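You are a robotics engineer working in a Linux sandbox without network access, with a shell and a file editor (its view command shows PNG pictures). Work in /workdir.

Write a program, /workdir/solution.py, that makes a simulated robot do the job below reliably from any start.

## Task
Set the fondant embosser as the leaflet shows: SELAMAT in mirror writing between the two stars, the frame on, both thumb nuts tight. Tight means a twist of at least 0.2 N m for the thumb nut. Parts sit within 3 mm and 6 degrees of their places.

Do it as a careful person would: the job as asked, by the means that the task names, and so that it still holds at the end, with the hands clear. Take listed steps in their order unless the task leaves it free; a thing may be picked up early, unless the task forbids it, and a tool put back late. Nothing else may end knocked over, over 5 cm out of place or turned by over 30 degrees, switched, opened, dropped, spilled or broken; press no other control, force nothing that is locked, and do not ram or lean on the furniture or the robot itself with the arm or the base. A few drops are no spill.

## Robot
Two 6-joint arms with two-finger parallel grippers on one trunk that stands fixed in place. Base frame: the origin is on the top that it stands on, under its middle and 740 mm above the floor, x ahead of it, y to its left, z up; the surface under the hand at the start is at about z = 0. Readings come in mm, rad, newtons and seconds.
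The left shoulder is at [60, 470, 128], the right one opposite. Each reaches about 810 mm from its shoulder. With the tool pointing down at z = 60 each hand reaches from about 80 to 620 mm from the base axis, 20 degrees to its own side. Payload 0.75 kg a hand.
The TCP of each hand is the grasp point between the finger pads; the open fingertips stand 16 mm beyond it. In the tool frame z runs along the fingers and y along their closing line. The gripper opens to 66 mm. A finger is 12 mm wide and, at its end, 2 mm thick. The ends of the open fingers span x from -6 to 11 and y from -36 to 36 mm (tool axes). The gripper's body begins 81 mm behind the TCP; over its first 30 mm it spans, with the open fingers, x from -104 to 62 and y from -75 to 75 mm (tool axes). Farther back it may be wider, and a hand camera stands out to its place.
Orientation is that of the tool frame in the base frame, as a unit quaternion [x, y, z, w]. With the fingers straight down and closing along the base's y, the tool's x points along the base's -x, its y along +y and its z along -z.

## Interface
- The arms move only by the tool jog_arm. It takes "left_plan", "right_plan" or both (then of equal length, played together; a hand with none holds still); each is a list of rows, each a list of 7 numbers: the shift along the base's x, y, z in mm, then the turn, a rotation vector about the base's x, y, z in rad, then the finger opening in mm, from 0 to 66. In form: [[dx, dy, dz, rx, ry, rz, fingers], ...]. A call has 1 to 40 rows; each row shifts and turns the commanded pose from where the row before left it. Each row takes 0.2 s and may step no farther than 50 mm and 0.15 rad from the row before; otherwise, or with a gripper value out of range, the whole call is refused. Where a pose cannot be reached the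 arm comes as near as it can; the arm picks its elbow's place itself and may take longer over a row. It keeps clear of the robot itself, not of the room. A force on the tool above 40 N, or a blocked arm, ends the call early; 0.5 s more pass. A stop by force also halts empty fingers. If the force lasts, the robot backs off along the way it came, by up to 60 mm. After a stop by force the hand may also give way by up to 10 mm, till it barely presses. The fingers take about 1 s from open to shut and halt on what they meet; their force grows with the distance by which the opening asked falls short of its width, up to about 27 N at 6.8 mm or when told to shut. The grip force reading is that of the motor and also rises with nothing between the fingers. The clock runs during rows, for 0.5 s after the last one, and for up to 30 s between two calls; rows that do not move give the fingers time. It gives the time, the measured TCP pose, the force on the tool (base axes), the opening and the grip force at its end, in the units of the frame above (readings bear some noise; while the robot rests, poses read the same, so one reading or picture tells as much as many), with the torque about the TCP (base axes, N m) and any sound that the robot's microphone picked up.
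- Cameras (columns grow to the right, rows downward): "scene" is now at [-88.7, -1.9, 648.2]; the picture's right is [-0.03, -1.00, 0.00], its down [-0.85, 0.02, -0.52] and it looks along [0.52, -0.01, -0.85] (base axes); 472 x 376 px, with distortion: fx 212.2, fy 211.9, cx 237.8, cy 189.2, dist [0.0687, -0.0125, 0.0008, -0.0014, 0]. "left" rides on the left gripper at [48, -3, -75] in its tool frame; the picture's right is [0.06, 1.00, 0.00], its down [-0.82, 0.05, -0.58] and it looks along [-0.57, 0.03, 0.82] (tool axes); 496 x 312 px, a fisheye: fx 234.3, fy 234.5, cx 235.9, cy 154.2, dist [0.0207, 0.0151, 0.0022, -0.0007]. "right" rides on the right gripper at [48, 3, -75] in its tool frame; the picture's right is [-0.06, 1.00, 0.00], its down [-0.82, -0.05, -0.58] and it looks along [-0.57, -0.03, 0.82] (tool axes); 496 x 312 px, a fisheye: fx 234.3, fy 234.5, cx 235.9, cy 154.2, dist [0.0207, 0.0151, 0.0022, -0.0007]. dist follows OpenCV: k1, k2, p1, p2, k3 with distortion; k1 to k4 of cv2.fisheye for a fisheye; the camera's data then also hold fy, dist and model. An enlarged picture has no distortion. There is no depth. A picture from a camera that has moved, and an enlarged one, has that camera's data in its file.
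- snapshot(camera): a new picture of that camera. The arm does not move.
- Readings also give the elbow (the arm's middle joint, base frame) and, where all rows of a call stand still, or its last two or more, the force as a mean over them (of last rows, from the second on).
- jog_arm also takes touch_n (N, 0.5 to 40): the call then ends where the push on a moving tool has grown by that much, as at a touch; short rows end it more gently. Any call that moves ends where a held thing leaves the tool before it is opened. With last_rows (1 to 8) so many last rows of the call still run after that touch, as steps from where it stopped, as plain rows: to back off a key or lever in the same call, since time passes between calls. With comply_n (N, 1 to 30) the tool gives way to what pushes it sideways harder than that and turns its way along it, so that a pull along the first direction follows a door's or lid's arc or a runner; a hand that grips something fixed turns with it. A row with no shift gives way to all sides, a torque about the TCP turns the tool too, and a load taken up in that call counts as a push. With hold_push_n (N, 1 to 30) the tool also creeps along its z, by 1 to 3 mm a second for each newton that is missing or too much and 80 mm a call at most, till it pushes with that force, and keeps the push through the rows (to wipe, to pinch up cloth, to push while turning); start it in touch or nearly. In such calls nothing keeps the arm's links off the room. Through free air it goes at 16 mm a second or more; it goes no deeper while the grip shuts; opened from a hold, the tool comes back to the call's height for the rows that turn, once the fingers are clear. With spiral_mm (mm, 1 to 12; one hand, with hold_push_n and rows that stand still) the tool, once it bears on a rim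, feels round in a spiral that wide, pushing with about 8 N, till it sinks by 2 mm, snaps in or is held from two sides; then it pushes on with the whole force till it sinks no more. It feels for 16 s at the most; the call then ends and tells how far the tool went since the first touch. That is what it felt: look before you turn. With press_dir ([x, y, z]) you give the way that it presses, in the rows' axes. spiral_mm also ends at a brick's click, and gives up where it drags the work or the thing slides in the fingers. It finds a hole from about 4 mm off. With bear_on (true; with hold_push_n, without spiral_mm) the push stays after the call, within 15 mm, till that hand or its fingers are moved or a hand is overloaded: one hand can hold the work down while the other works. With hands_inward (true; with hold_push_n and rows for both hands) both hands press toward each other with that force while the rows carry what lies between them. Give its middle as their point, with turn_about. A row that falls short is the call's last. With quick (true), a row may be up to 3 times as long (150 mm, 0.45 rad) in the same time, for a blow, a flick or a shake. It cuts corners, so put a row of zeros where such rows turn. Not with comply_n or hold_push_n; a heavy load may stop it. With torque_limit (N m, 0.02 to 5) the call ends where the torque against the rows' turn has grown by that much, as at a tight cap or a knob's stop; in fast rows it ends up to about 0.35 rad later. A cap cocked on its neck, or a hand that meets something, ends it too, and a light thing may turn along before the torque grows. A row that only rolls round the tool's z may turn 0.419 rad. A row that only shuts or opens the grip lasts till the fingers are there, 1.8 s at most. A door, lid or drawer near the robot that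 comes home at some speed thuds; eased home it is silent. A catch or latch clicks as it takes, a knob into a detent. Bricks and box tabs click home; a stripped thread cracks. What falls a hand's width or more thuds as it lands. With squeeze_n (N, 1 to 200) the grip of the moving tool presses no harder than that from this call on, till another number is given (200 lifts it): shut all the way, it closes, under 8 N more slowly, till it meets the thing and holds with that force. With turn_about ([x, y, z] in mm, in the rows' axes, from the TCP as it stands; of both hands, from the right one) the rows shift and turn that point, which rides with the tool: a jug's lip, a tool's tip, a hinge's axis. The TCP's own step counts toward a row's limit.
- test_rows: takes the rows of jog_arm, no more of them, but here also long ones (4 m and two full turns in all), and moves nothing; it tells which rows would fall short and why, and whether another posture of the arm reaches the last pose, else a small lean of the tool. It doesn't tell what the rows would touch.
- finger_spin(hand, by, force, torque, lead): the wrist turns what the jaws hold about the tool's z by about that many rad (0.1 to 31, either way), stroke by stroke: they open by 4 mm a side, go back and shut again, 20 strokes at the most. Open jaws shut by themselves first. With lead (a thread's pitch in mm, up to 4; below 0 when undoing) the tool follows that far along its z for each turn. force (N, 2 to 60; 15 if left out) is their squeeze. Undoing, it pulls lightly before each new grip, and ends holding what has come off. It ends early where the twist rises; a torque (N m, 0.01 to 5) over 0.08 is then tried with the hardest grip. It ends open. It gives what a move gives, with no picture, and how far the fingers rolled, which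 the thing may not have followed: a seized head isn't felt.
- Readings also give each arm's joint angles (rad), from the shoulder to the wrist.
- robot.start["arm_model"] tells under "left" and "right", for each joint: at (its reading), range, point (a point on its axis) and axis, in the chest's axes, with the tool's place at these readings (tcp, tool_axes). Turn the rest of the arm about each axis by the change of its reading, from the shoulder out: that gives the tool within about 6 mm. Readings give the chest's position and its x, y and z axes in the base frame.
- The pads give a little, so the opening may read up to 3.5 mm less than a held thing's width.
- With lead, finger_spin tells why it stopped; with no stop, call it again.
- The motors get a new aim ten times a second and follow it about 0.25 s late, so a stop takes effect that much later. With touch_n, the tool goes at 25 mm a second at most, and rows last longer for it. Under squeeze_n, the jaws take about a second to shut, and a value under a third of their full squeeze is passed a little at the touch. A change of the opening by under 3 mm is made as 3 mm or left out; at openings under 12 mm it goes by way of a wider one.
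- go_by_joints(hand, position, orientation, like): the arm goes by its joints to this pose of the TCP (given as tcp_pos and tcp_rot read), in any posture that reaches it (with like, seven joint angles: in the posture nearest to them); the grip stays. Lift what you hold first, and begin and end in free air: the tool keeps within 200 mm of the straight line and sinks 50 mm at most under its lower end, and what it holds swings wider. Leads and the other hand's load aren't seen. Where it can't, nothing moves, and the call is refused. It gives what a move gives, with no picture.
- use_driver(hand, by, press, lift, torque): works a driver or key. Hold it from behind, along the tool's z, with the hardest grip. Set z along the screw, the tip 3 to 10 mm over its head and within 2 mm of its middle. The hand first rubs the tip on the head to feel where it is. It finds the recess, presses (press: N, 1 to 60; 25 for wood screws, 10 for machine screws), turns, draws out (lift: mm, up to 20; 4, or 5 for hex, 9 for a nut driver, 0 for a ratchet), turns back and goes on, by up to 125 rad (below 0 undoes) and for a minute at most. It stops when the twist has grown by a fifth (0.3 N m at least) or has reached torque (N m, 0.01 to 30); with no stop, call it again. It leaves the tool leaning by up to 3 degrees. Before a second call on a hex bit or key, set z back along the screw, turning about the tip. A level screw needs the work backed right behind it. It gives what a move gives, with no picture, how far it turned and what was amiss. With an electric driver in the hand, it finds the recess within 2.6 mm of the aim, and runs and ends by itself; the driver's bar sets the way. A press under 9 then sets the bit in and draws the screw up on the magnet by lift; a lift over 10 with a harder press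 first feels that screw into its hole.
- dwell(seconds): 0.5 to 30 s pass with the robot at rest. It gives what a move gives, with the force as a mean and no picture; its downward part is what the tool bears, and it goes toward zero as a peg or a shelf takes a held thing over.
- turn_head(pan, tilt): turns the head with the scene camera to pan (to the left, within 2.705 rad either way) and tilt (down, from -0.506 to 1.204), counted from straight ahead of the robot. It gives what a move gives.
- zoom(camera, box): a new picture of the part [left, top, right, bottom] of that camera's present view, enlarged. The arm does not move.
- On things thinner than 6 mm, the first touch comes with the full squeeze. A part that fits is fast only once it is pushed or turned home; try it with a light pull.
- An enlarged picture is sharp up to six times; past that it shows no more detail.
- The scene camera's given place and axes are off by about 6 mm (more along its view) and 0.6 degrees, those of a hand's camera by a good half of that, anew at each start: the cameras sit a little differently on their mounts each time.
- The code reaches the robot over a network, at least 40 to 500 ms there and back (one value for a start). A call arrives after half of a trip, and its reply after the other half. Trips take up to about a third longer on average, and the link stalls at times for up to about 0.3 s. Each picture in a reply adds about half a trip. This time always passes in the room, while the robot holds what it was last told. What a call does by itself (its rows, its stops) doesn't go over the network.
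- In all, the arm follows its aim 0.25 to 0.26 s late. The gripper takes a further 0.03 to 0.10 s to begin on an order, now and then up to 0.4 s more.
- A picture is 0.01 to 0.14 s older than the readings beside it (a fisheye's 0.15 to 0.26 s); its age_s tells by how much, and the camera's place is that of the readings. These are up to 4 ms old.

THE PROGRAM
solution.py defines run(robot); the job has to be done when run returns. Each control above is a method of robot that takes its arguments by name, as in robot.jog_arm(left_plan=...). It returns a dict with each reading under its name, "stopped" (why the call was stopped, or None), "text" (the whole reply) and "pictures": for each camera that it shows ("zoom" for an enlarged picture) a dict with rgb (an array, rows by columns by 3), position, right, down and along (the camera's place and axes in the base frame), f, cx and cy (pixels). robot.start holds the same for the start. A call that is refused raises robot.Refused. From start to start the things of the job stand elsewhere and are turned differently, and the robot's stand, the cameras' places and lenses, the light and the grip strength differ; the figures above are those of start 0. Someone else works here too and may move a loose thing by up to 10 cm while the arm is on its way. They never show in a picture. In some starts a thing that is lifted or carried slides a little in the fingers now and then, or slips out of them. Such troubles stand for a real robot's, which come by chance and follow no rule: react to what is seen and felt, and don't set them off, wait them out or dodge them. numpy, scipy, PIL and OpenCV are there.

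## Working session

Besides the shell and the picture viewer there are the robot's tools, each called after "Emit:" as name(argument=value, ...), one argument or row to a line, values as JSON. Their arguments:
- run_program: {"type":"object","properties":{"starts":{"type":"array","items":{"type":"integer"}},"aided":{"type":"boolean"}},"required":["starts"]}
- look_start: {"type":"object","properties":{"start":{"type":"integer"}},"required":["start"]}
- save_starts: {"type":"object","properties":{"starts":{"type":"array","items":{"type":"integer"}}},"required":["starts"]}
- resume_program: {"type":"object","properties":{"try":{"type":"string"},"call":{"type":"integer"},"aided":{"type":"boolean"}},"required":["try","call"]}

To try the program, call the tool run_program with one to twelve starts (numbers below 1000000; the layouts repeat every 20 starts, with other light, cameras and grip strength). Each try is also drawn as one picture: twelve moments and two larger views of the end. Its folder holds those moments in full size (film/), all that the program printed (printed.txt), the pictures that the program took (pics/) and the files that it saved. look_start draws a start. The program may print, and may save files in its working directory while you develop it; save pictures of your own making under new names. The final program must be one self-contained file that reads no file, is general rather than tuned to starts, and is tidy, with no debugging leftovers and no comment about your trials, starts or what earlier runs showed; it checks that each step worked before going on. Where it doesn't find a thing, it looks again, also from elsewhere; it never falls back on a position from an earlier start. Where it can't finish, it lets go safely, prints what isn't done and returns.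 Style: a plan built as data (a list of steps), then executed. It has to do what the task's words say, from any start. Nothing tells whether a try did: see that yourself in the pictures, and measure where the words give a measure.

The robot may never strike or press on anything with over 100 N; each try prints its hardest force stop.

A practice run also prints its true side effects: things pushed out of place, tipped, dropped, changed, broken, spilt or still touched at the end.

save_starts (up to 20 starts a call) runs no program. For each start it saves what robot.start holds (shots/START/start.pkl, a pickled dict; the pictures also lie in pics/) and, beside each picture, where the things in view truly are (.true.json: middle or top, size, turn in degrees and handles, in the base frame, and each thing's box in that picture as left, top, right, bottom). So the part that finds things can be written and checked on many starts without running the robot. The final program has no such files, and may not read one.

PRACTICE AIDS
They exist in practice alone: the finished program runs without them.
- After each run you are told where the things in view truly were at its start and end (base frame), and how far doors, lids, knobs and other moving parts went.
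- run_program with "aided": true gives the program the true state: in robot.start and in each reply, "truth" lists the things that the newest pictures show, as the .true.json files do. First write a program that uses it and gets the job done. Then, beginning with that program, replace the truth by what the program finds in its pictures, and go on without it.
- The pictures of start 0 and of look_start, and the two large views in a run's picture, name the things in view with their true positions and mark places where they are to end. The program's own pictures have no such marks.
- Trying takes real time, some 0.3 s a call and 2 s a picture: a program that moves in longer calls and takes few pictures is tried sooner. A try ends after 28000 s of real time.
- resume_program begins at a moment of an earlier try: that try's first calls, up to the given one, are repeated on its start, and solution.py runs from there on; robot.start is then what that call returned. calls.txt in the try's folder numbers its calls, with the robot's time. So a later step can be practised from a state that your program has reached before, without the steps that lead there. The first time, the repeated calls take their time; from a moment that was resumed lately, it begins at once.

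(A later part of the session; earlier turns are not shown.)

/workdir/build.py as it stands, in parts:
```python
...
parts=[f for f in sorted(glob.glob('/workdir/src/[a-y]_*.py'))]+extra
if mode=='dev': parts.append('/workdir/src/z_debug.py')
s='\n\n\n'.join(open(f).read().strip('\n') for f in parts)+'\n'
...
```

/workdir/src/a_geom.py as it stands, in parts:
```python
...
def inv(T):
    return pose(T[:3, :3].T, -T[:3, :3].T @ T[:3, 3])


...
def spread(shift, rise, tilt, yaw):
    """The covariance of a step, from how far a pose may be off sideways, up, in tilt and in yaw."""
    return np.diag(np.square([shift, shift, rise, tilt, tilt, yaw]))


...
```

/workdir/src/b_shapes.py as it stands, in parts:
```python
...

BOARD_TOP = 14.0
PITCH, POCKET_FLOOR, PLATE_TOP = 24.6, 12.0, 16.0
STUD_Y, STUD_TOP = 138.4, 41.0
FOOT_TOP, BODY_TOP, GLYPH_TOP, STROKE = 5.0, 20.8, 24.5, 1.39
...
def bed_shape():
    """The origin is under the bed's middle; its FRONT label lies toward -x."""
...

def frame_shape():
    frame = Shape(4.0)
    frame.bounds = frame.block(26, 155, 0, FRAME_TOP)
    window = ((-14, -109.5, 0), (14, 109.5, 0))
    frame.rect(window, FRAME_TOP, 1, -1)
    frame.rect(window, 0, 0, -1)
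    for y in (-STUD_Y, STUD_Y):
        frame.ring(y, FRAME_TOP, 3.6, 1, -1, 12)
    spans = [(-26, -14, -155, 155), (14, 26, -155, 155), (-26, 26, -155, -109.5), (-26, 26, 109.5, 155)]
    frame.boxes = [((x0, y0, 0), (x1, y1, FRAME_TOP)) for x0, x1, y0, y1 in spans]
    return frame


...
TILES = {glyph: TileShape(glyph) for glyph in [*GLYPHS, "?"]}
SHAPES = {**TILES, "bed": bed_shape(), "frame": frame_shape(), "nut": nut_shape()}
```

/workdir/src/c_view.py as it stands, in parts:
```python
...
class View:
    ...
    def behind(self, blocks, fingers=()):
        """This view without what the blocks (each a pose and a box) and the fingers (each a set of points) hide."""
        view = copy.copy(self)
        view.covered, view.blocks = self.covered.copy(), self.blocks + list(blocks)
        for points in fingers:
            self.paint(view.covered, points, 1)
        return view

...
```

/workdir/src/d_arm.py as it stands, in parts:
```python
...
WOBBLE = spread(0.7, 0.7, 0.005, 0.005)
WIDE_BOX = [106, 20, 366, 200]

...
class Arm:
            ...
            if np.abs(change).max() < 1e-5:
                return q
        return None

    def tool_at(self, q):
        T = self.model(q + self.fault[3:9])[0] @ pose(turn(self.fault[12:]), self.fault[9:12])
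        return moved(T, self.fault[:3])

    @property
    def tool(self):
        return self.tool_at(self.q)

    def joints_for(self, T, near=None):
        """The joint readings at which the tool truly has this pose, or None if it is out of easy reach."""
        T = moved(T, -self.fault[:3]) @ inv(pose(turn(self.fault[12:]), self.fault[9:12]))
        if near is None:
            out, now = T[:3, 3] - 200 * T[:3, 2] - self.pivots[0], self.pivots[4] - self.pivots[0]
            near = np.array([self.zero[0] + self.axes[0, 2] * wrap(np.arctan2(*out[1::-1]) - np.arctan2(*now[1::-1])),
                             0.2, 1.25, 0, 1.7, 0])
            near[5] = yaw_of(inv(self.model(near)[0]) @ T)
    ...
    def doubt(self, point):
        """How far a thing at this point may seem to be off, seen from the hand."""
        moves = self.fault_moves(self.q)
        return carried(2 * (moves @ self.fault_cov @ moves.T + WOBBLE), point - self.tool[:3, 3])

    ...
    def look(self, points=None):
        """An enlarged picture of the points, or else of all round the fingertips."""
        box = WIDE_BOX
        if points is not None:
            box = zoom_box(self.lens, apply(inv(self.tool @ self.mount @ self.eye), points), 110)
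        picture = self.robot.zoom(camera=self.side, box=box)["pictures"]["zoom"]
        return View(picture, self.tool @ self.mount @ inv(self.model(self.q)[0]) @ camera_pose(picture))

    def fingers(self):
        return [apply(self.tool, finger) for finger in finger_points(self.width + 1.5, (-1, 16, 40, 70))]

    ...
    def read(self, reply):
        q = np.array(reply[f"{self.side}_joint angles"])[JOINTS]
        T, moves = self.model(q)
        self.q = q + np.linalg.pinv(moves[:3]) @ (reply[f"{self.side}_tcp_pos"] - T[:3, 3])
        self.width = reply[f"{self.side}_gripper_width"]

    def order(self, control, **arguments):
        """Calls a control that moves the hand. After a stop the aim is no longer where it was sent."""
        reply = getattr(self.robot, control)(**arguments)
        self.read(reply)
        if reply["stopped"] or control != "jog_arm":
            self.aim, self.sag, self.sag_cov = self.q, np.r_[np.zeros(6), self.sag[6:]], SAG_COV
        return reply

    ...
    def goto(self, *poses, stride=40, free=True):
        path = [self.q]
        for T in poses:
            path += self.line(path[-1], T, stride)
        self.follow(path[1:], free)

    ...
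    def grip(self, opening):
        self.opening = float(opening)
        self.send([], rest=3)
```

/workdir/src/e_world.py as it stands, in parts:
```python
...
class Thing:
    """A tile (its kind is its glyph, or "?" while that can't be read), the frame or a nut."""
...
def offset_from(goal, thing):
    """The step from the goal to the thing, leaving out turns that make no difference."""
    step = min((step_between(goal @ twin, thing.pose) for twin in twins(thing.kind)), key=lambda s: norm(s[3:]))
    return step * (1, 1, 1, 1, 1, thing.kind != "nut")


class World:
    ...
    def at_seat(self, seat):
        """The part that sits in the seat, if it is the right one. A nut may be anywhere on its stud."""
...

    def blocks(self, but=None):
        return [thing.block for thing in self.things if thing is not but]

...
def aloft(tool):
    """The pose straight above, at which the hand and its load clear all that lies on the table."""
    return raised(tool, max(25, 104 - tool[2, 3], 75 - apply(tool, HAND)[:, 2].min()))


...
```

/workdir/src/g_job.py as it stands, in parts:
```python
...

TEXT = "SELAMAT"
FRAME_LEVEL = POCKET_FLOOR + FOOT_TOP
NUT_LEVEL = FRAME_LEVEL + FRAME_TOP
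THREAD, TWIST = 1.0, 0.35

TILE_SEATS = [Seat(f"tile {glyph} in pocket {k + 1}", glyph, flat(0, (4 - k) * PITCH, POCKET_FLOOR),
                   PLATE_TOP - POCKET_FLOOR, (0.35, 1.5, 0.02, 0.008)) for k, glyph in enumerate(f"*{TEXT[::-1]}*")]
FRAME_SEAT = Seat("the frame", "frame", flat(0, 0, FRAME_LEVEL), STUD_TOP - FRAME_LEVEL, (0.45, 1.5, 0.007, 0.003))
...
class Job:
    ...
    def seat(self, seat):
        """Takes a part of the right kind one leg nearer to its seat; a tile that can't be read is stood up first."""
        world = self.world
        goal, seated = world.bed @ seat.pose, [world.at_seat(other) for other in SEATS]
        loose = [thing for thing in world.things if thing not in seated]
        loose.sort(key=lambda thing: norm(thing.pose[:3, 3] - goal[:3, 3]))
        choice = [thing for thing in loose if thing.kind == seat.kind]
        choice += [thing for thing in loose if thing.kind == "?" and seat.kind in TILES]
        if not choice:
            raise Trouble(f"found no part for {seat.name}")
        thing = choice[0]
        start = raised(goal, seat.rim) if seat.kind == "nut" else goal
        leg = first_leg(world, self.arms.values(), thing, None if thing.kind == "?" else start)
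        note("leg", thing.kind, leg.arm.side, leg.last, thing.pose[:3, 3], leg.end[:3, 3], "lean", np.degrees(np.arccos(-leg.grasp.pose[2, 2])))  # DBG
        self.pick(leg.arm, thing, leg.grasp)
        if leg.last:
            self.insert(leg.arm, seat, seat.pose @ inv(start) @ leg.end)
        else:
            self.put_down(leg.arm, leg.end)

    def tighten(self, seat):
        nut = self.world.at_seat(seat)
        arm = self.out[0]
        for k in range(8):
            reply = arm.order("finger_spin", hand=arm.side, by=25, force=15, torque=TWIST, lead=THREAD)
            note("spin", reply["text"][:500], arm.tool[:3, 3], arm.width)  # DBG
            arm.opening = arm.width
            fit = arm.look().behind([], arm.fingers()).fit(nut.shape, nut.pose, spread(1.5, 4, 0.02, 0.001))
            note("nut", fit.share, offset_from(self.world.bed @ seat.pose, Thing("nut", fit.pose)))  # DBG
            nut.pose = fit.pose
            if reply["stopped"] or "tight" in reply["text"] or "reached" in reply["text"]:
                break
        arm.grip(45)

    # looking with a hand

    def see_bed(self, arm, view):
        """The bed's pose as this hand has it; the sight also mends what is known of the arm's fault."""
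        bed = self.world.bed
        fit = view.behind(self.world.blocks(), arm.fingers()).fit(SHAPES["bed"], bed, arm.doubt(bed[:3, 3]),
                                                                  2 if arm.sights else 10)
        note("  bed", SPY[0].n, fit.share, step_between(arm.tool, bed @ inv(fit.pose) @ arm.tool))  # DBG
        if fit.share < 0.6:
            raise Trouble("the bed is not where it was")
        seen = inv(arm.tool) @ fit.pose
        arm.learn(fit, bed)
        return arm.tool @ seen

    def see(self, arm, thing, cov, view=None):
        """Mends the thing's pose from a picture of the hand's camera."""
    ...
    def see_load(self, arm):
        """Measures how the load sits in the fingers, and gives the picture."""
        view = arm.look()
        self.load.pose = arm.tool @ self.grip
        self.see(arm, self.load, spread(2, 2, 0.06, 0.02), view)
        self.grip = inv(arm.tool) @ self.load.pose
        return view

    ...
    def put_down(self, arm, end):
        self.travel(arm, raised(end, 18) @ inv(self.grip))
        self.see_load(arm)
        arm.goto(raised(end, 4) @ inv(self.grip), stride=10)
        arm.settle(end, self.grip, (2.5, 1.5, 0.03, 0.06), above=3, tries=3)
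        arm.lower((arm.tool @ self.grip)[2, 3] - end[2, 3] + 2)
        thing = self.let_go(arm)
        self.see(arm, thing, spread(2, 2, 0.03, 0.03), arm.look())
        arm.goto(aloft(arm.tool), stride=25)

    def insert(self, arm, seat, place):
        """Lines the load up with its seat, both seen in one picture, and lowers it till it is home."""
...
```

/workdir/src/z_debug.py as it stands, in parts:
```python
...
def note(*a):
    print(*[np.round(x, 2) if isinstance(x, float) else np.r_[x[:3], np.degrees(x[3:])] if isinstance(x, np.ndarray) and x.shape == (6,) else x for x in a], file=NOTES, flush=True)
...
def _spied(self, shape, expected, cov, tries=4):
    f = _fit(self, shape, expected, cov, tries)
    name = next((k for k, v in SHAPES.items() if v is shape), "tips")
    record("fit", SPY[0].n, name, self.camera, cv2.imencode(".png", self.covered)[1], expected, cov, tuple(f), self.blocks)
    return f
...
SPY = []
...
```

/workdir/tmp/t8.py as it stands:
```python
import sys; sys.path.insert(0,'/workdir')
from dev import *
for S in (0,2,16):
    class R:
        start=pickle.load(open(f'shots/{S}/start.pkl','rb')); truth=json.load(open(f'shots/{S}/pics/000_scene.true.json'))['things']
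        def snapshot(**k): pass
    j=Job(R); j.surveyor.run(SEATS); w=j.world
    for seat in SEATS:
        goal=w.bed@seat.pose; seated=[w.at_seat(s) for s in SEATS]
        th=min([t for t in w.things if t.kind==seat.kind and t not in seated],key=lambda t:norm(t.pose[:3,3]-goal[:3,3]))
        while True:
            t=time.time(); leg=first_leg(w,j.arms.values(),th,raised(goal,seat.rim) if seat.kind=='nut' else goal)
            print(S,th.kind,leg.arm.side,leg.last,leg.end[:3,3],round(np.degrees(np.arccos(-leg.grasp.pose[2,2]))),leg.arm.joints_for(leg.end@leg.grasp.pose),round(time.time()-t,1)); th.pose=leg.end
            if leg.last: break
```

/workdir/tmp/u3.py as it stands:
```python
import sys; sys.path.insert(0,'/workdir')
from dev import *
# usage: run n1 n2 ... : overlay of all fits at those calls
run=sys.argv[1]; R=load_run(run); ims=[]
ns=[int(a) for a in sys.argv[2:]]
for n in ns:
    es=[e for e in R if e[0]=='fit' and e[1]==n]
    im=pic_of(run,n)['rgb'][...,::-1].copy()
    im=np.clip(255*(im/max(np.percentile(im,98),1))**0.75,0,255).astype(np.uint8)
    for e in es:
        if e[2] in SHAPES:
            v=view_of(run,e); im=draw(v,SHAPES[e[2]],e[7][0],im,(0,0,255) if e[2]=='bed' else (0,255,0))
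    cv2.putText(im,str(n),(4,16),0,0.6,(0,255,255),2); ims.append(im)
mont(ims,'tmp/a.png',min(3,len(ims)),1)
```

View /workdir/tmp/a.png

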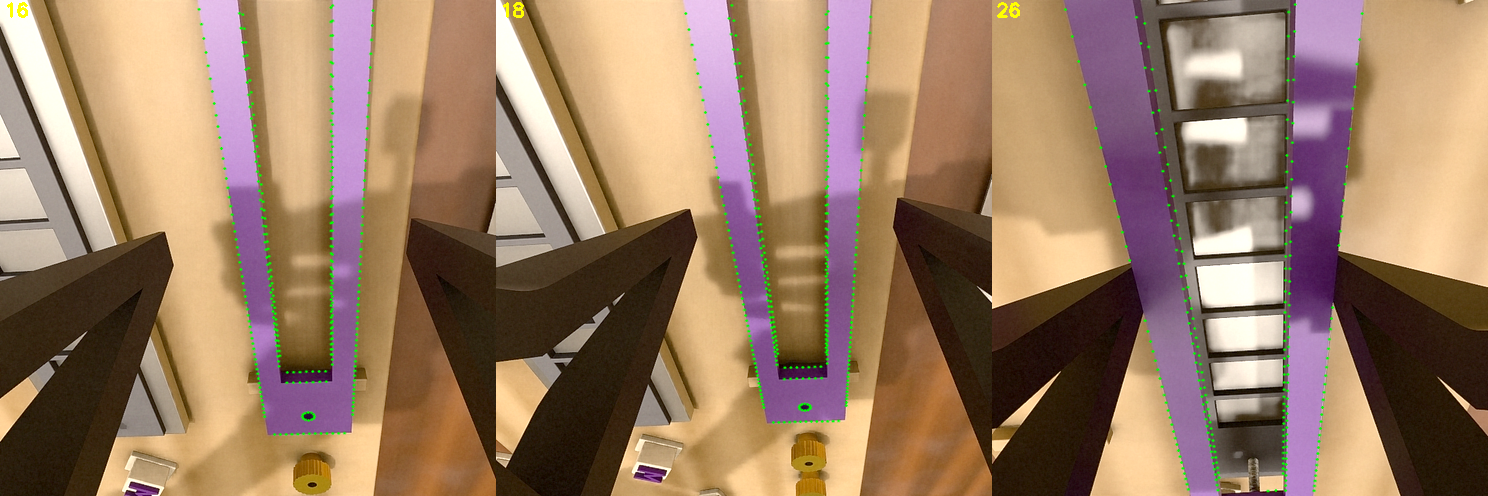

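View /workdir/runs/014_start1/pics/000_right.png

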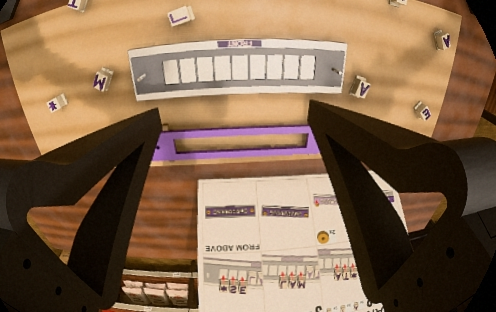

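```bash
cd /workdir && python3 - <<'EOF'
s=open('src/b_shapes.py').read()
s=s.replace('''BOARD_TOP = 14.0
''','''TEXT = "SELAMAT"
ROW = f"*{TEXT[::-1]}*"
BOARD_TOP = 14.0
''')
s=s.replace('''def frame_shape():''','''def set_bed_shape():
    """The bed with all its tiles, whose tops show through the frame's window."""
    bed = bed_shape()
    for k, glyph in enumerate(ROW):
        tile, at = TILES[glyph], np.array([0, (4 - k) * PITCH, POCKET_FLOOR])
        tops = tile.edges[(tile.edges[:, 2] >= BODY_TOP) & (tile.edges[:, 8] == 1)]
        bed.edges = np.vstack([bed.edges, tops[::2] + np.r_[at, np.zeros(11)]])
        bed.boxes += [box + at for box in tile.boxes]
    return bed


def frame_shape():''')
s=s.replace('''"bed": bed_shape(), "frame"''','''"bed": bed_shape(), "set bed": set_bed_shape(), "frame"''')
open('src/b_shapes.py','w').write(s)
s=open('src/d_arm.py').read()
s=s.replace("WIDE_BOX = [106, 20, 366, 200]","WIDE_BOX = [106, 50, 366, 230]")
open('src/d_arm.py','w').write(s)
s=open('src/e_world.py').read()
s=s.replace('''    @property
    def block(self):
        return self.pose, self.shape.bounds
''','''    @property
    def blocks(self):
        return [(self.pose, box) for box in (self.shape.boxes if self.kind == "frame" else [self.shape.bounds])]
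''')
s=s.replace("return [thing.block for thing in self.things if thing is not but]","return [block for thing in self.things if thing not in but for block in thing.blocks]")
s=s.replace("def blocks(self, but=None):","def blocks(self, *but):")
open('src/e_world.py','w').write(s)
s=open('src/g_job.py').read()
s=s.replace('TEXT = "SELAMAT"\n','').replace('enumerate(f"*{TEXT[::-1]}*")','enumerate(ROW)')
s=s.replace('''        bed = self.world.bed
        fit = view.behind(self.world.blocks(), arm.fingers()).fit(SHAPES["bed"], bed, arm.doubt(bed[:3, 3]),
                                                                  2 if arm.sights else 10)
''','''        bed, tiles = self.world.bed, [self.world.at_seat(seat) for seat in TILE_SEATS]
        shape, blocks = ("set bed", self.world.blocks(*tiles)) if all(tiles) else ("bed", self.world.blocks())
        fit = view.behind(blocks, arm.fingers()).fit(SHAPES[shape], bed, arm.doubt(bed[:3, 3]), 2 if arm.sights else 10)
''')
s=s.replace('''        self.see(arm, thing, spread(2, 2, 0.03, 0.03), arm.look())
        arm.goto(aloft(arm.tool), stride=25)''','''        arm.goto(aloft(arm.tool), stride=25)
        self.see(arm, thing, spread(3, 1.5, 0.01, 0.05))''')
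i=s.index('    def tighten('); j=s.index('    # looking with a hand')
s=s[:i]+'''    def tighten(self, seat):
        nut = self.nut
        arm = self.out[0]
        for k in range(7):
            reply = arm.order("finger_spin", hand=arm.side, by=12 if k == 0 else 25, force=15, torque=TWIST, lead=THREAD)
            note("spin", reply["text"][:900], arm.tool[:3, 3], arm.width, arm.q)  # DBG
            arm.opening = arm.width
            fit = arm.look().behind([], arm.fingers()).fit(nut.shape, nut.pose, spread(1.5, 4, 0.02, 0.001))
            off = offset_from(self.world.bed @ seat.pose, Thing("nut", fit.pose))
            note("nut", SPY[0].n, fit.share, off, [t["centre"] for t in SPY[0].truth if "nut" in t["name"]])  # DBG
            nut.pose = fit.pose
            if off[2] < 1 and k > 1 and "twist" in reply["text"]:
                break
        arm.grip(45)

'''+s[j:]
s=s.replace('''            self.load.pose = arm.tool @ self.grip
            self.load = None
            return''','''            self.load.pose = arm.tool @ self.grip
            self.nut, self.load = self.load, None
            return''')
s=s.replace("self.insert(leg.arm, seat, seat.pose @ inv(start) @ leg.end)","self.insert(leg.arm, seat, seat.pose @ inv(start) @ leg.end)")
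open('src/g_job.py','w').write(s)
s=open('src/z_debug.py').read()
s=s.replace('name = next((k for k, v in SHAPES.items() if v is shape), "tips")','name = next((k for k, v in SHAPES.items() if v is shape), "other")')
open('src/z_debug.py','w').write(s)
EOF
sed -i 's/(0,0,255) if e\[2\]==.bed. else/(0,0,255) if "bed" in e[2] else/' tmp/u3.py
python3 build.py dev && python3 tmp/t8.py 2>&1 | tail -3 | cut -c1-200
```

```text
1197 lines
    for t in self.robot.truth+self.robot.start['truth'][-3:]:
                              ~~~~~~~~~~~~~~~~^^^^^^^^^
KeyError: 'truth'
```

Emit:
run_program(
  starts=[1,2],
  aided=true,
)

```text
start 1: the program ran to its end; ended at 661 s after 298 calls; force stops 0; side effects: none; picture: runs/015_start1/film.png
truly, at the start (base frame, mm): star tile middle [178.0, 211.0, 26.0], turned -96.0 degrees; letter t tile middle [176.0, -262.0, 26.0], turned -118.0 degrees; letter a tile middle [334.0, 158.0, 26.0], turned -106.0 degrees; letter m tile middle [304.0, -245.0, 26.0], turned -121.0 degrees; letter a tile middle [233.0, 325.0, 26.0], turned -60.0 degrees; letter l tile middle [228.0, -113.0, 26.0], turned 15.0 degrees; letter e tile middle [372.0, 317.0, 26.0], turned 139.0 degrees; letter s tile middle [422.0, 186.0, 26.0], turned -11.0 degrees; star tile middle [329.0, -350.0, 26.0], turned 13.0 degrees; clamp frame middle [425.0, -35.0, 28.0], turned -90.0 degrees; thumb nut middle [425.0, -245.0, 24.0], turned 180.0 degrees; thumb nut middle [425.0, -310.0, 24.0], turned 180.0 degrees; embosser bed middle [305.0, -35.0, 34.0], turned -90.0 degrees; embosser work board middle [325.0, -35.0, 12.0], turned -90.0 degrees; fondant embosser leaflet middle [615.0, 90.0, 133.0], turned -91.0 degrees
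truly, at the end (base frame, mm): star tile middle [304.0, 63.0, 38.0], turned -90.0 degrees; letter t tile middle [305.0, 38.0, 38.0], turned -90.0 degrees; letter a tile middle [305.0, 14.0, 38.0], turned -91.0 degrees; letter m tile middle [305.0, -11.0, 38.0], turned -90.0 degrees; letter a tile middle [305.0, -35.0, 38.0], turned -90.0 degrees; letter l tile middle [305.0, -60.0, 38.0], turned -90.0 degrees; letter e tile middle [306.0, -84.0, 38.0], turned -90.0 degrees; letter s tile middle [304.0, -109.0, 38.0], turned -90.0 degrees; star tile middle [305.0, -134.0, 38.0], turned 90.0 degrees; clamp frame middle [326.0, -384.0, 18.0], turned -9.0 degrees; thumb nut middle [424.0, -246.0, 24.0], turned -177.0 degrees; thumb nut middle [425.0, -310.0, 24.0], turned 180.0 degrees
a part is not where it was
the fingers missed the part
a part is not where it was
calls 298 pictures 87 cpu 55

start 2: the program crashed; ended at 606 s after 302 calls; force stops 0; side effects: none; picture: runs/015_start2/film.png
truly, at the start (base frame, mm): star tile middle [207.0, 235.0, 26.0], turned -110.0 degrees; letter t tile middle [203.0, -130.0, 26.0], turned -67.0 degrees; letter a tile middle [345.0, 225.0, 26.0], turned -87.0 degrees; letter m tile middle [345.0, -195.0, 26.0], turned -93.0 degrees; letter a tile middle [177.0, 8.0, 26.0], turned -79.0 degrees; letter l tile middle [213.0, -279.0, 26.0], turned 128.0 degrees; letter e tile middle [401.0, 367.0, 26.0], turned 108.0 degrees; letter s tile middle [281.0, 374.0, 26.0], turned -116.0 degrees; star tile middle [449.0, -349.0, 26.0], turned 142.0 degrees; clamp frame middle [425.0, 15.0, 28.0], turned -90.0 degrees; thumb nut middle [425.0, -195.0, 24.0], turned 180.0 degrees; thumb nut middle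 [428.0, -240.0, 24.0], turned 3.0 degrees; embosser bed middle [305.0, 15.0, 34.0], turned -90.0 degrees; embosser work board middle [325.0, 15.0, 12.0], turned -90.0 degrees; fondant embosser leaflet middle [605.0, 60.0, 133.0], turned -87.0 degrees
truly, at the end (base frame, mm): star tile middle [305.0, 113.0, 38.0], turned -89.0 degrees; letter t tile middle [305.0, 88.0, 38.0], turned -90.0 degrees; letter a tile middle [305.0, 15.0, 38.0], turned -91.0 degrees; letter m tile middle [305.0, 39.0, 38.0], turned -90.0 degrees; letter a tile middle [305.0, 64.0, 38.0], turned -90.0 degrees; letter l tile middle [305.0, -10.0, 38.0], turned -90.0 degrees; letter e tile middle [305.0, -34.0, 38.0], turned -90.0 degrees; letter s tile middle [305.0, -59.0, 38.0], turned -90.0 degrees; star tile middle [305.0, -83.0, 38.0], turned -90.0 degrees; clamp frame middle [304.0, 15.0, 35.0], turned 90.0 degrees; thumb nut middle [425.0, -195.0, 24.0], turned 180.0 degrees; thumb nut middle [428.0, -240.0, 24.0], turned 3.0 degrees; embosser bed middle [305.0, 15.0, 34.0], turned -90.0 degrees; embosser work board middle [325.0, 15.0, 12.0], turned -90.0 degrees; fondant embosser leaflet middle [605.0, 60.0, 133.0], turned -87.0 degrees
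a part is not where it was
the frame doesn't go home
calls 302 pictures 85 cpu 35
Traceback (most recent call last):
  File "solution.py", line 1154, in run
    job.do(*todo[0])
    ~~~~~~^^^^^^^^^^
  File "solution.py", line 962, in do
    getattr(self, verb)(what)
    ~~~~~~~~~~~~~~~~~~~^^^^^^
  File "solution.py", line 999, in seat
    self.insert(leg.arm, seat, seat.pose @ inv(start) @ leg.end)
    ~~~~~~~~~~~^^^^^^^^^^^^^^^^^^^^^^^^^^^^^^^^^^^^^^^^^^^^^^^^^
  File "solution.py", line 1128, in insert
    raise Trouble(f"{seat.name} doesn't go home")
<run_path>.Trouble: the frame doesn't go home

During handling of the above exception, another exception occurred:

Traceback (most recent call last):
  File "solution.py", line 1195, in run
    _run(SPY[0])
    ~~~~^^^^^^^^
  File "solution.py", line 1159, in run
    job.recover()
    ~~~~~~~~~~~^^
  File "solution.py", line 1143, in recover
    self.survey()
    ~~~~~~~~~~~^^
  File "solution.py", line 966, in survey
    self.park()
    ~~~~~~~~~^^
  File "solution.py", line 1055, in park
    self.travel(arm, flat(300, np.sign(arm.pivots[0][1]) * 390, 300) @ pose(DOWN))
    ~~~~~~~~~~~^^^^^^^^^^^^^^^^^^^^^^^^^^^^^^^^^^^^^^^^^^^^^^^^^^^^^^^^^^^^^^^^^^^
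  File "solution.py", line 1067, in travel
    arm.goto(*stops[1:])
    ~~~~~~~~^^^^^^^^^^^^
  File "solution.py", line 666, in goto
    self.follow(path[1:], free)
    ~~~~~~~~~~~^^^^^^^^^^^^^^^^
  File "solution.py", line 639, in follow
    self.send(aims)
    ~~~~~~~~~^^^^^^
  File "solution.py", line 617, in send
    raise Trouble(f"the {self.side} arm stopped: {reply['stopped']}")
<run_path>.Trouble: the left arm stopped: stopped in row 7 (left hand): the held thing left the tool; the commanded pose is now the measured one
```

```bash
cd /workdir && grep "STEP\|TROUBLE\|STOPPED\|SEATED" runs/015_start1/notes.txt | cut -c1-130; sed -n '/STEP seat the frame/,$p' runs/015_start1/notes.txt | cut -c1-160; echo; grep "TROUBLE\|STOPPED" -B3 runs/015_start2/notes.txt | head -8 | cut -c1-160;  sed -n '/STEP seat the frame/,$p' runs/015_start2/notes.txt | cut -c1-160 | head -48
```

```text
STEP survey None 0 0
STEP calibrate left 3 7.1
STEP calibrate right 13 35.3
STEP seat tile * in pocket 1 24 68.6
  SEATED [-0.43  0.68  0.16  0.2  -0.13 -0.2 ]
STEP seat tile T in pocket 2 41 102.6
  SEATED [-0.59 -0.24  0.18  0.59  0.11  0.11]
STEP seat tile A in pocket 3 64 149.7
  SEATED [-0.32  0.67  0.01  0.91 -0.12 -0.46]
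STEP seat tile M in pocket 4 88 196.5
  SEATED [-0.48 -0.44  0.84  0.95 -0.28  0.34]
STEP seat tile A in pocket 5 108 235.9
TROUBLE a part is not where it was
STEP seat tile L in pocket 6 128 280.1
  SEATED [-0.38 -0.45  0.36  1.13 -0.48  0.19]
STEP seat tile E in pocket 7 146 317.2
STEP seat tile E in pocket 7 166 370.3
  SEATED [ 0.46  0.05  0.69 -0.39 -0.2   0.11]
STEP seat tile S in pocket 8 191 426.1
STEP seat tile S in pocket 8 210 478.9
  SEATED [-0.53 -1.1   0.66  0.88 -0.24  0.16]
STEP seat tile * in pocket 9 230 526.7
  SEATED [-0.3  -0.63  0.49 -0.06  0.24  0.05]
STEP survey before the frame 252 566.9
STEP seat the frame 254 573.7
  SEATED [ 0.69  0.27  0.55 -0.27  1.01  0.09]
STEP seat the left thumb nut 282 627.8
TROUBLE the fingers missed the part
STEP seat the frame 293 654.3
TROUBLE a part is not where it was
STEP seat the frame 254 573.7
leg frame right True [425. -35.  24.] [305. -35.  31.] lean 0.0
  see frame 256 0.72 [ 1.3   1.3   1.83  0.07 -0.67  0.13]
  see frame 258 0.71 [-0.65  0.   -0.12  0.06 -0.65 -0.07]
  settle 1 0.72 [-0.68 -0.49 -1.03 -0.43 -0.34  0.24]
  settle 3 1.04 [-0.36 -0.7  -0.81 -0.05  0.76 -0.1 ]
  width 51.3
  see frame 268 0.77 [ 0.13 -0.28  0.02 -0.34 -1.22 -0.09]
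  bed 268 0.72 [ 0.23  0.7  -0.   -0.16  0.12 -0.08]
  OFF [-1.08  1.64 40.21 -0.56 -0.93 -0.04]
  see frame 270 0.81 [-0.2   0.18 -0.04  0.03  0.26  0.04]
  bed 270 0.73 [ 0.27  0.29 -0.11 -0.08  0.1  -0.02]
  OFF [-1.01  0.31 29.35 -0.05  0.15 -0.07]
  settle 5 1.31 [-0.25 -0.18 -3.82  0.11 -0.02  0.  ]
  see frame 278 0.81 [ 0.02  0.18 -0.28 -0.    0.1  -0.04]
  bed 278 0.74 [ 0.64  0.23  0.02 -0.18  0.51  0.02]
  OFF [ 0.11 -0.8  15.47 -1.02  1.01 -0.04]
  see frame 280 0.85 [ 0.12 -0.01 -0.18  0.39 -0.01 -0.05]
  bed 280 0.73 [ 0.45  0.33 -0.03 -0.12  0.53  0.04]
  OFF [ 0.73  0.17  1.2  -0.52  1.02 -0.  ]
  see frame 282 0.85 [-0.29  0.1  -0.55  0.24 -0.05  0.07]
  bed 282 0.73 [ 0.73  0.31 -0.13 -0.11  0.56  0.06]
  SEATED [ 0.69  0.27  0.55 -0.27  1.01  0.09]
STEP seat the left thumb nut 282 627.8
leg nut right False [ 425. -245.   14.] [220.   0.  14.] lean 0.0
  see nut 284 0.63 [-0.55  0.1   2.27  0.02  0.01 -0.36]
  see nut 286 0.71 [ 0.22 -0.24  0.18 -0.08 -0.23 -0.01]
  settle 1 0.76 [ 0.84  0.04  0.52  0.19 -0.58  0.43]
  settle 1 0.27 [ 0.19  0.33  0.35  0.14 -0.03  0.06]
  width 51.3
TROUBLE the fingers missed the part
CALL 293 snapshot {'camera': 'scene'} taken
STEP seat the frame 293 654.3
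leg frame right True [ 301. -388.  279.] [305. -35.  31.] lean 0.0
  see frame 295 0.4 [ 2.23 -2.87  3.19 -0.41 -0.83  0.08]
TROUBLE a part is not where it was
CALL 298 snapshot {'camera': 'scene'} taken

STEP seat tile A in pocket 5 120 254.6
leg A left True [345. 225.  14.] [305.  15.  26.] lean 0.0
  see A 123 0.11 [ 0.57 -0.02  0.57  0.1  -0.09  0.71]
TROUBLE a part is not where it was
--
  see frame 299 0.85 [ 0.01 -0.    0.11 -0.02  0.03  0.01]
  bed 299 0.73 [ 0.16 -0.07 -0.56 -0.39  0.11 -0.28]
  OFF [-0.07  0.26  3.42  1.13  0.21 -0.22]
STEP seat the frame 251 518.9
leg frame left True [425.  15.  24.] [305.  15.  31.] lean 8.0
  see frame 253 0.77 [ 0.03 -1.56  1.77  0.04  0.03 -0.01]
  see frame 255 0.7 [ 0.19 -0.06 -0.04  0.02 -0.01 -0.02]
  settle 2 0.39 [-1.66  1.25 -3.88  0.53  0.6  -0.22]
  settle 3 0.55 [ 0.08 -0.26  0.25  0.16 -0.08 -0.18]
  width 51.1
  see frame 267 0.81 [-0.11 -0.16 -0.21  0.13  0.13 -0.  ]
  bed 267 0.73 [ 0.44  0.04 -0.29 -0.21  0.1  -0.12]
  OFF [-1.36 -1.73 36.9   0.06  0.27 -0.04]
  see frame 269 0.8 [ 0.18 -0.31  0.18 -0.01  0.12  0.15]
  bed 269 0.71 [ 0.39  0.26 -0.1  -0.04 -0.05 -0.06]
  OFF [-0.    0.56 29.81  0.39 -0.06  0.26]
  settle 5 2.49 [-0.99  1.41 -5.35  0.9   0.06 -0.04]
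  see frame 277 0.77 [ 0.16  0.01 -0.51  0.21  0.21 -0.08]
  bed 277 0.72 [ 0.    0.15 -0.2  -0.22  0.19 -0.26]
  OFF [-0.47  1.48 17.89  0.63  1.12 -0.22]
  see frame 279 0.84 [ 0.14 -0.05  0.55  4.77 -0.62  0.04]
  bed 279 0.73 [-0.02  0.24 -0.19 -0.26  0.23 -0.21]
  OFF [-0.1   0.22 12.35  4.53  0.05 -0.07]
  see frame 281 0.83 [-0.16 -0.01  0.1   0.41 -0.12  0.04]
  bed 281 0.73 [ 0.1   0.31 -0.16 -0.25  0.24 -0.19]
  OFF [ 0.1   0.1  12.34  4.51 -0.32 -0.  ]
  see frame 283 0.84 [-0.18 -0.03  0.38  0.68  0.79 -0.06]
  bed 283 0.73 [ 0.04  0.02 -0.35 -0.23  0.18 -0.21]
  OFF [ 0.24 -0.45 11.97  4.5   0.11 -0.01]
  see frame 285 0.84 [-0.16 -0.01  0.08  0.67  0.28 -0.02]
  bed 285 0.73 [ 0.28 -0.07 -0.45 -0.35  0.07 -0.24]
  OFF [ 0.37 -0.68 11.73  4.37  0.09 -0.06]
  see frame 287 0.85 [ 0.09  0.   -0.06 -2.78  0.11 -0.03]
  bed 287 0.73 [ 0.18 -0.11 -0.48 -0.38  0.1  -0.25]
  OFF [ 0.09 -0.08  3.4   1.21  0.18 -0.27]
  see frame 289 0.85 [ 0.01 -0.    0.02 -0.01  0.02  0.01]
  bed 289 0.73 [ 0.18 -0.1  -0.48 -0.39  0.13 -0.26]
  OFF [ 0.07 -0.08  3.42  1.12  0.2  -0.16]
  see frame 291 0.85 [ 0.03  0.   -0.06 -0.04  0.   -0.02]
  bed 291 0.73 [ 0.16 -0.03 -0.39 -0.38  0.13 -0.25]
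  OFF [ 0.08 -0.01  3.44  1.08  0.2  -0.18]
  see frame 293 0.85 [-0.02 -0.    0.12  0.04 -0.03 -0.03]
  bed 293 0.72 [ 0.18 -0.03 -0.5  -0.38  0.14 -0.25]
  OFF [ 0.08 -0.01  3.45  1.07  0.15 -0.21]
  see frame 295 0.85 [ 0.19  0.   -0.07 -0.02 -0.   -0.02]
  bed 295 0.72 [-0.03  0.12 -0.49 -0.39  0.12 -0.28]
  OFF [ 0.07  0.13  3.47  1.04  0.13 -0.26]
  see frame 297 0.85 [-0.23 -0.    0.01  0.02  0.03  0.02]
  bed 297 0.73 [ 0.19 -0.05 -0.52 -0.39  0.12 -0.27]
  OFF [-0.08  0.3   3.46  1.14  0.18 -0.1 ]
  see frame 299 0.85 [ 0.01 -0.    0.11 -0.02  0.03  0.01]
```

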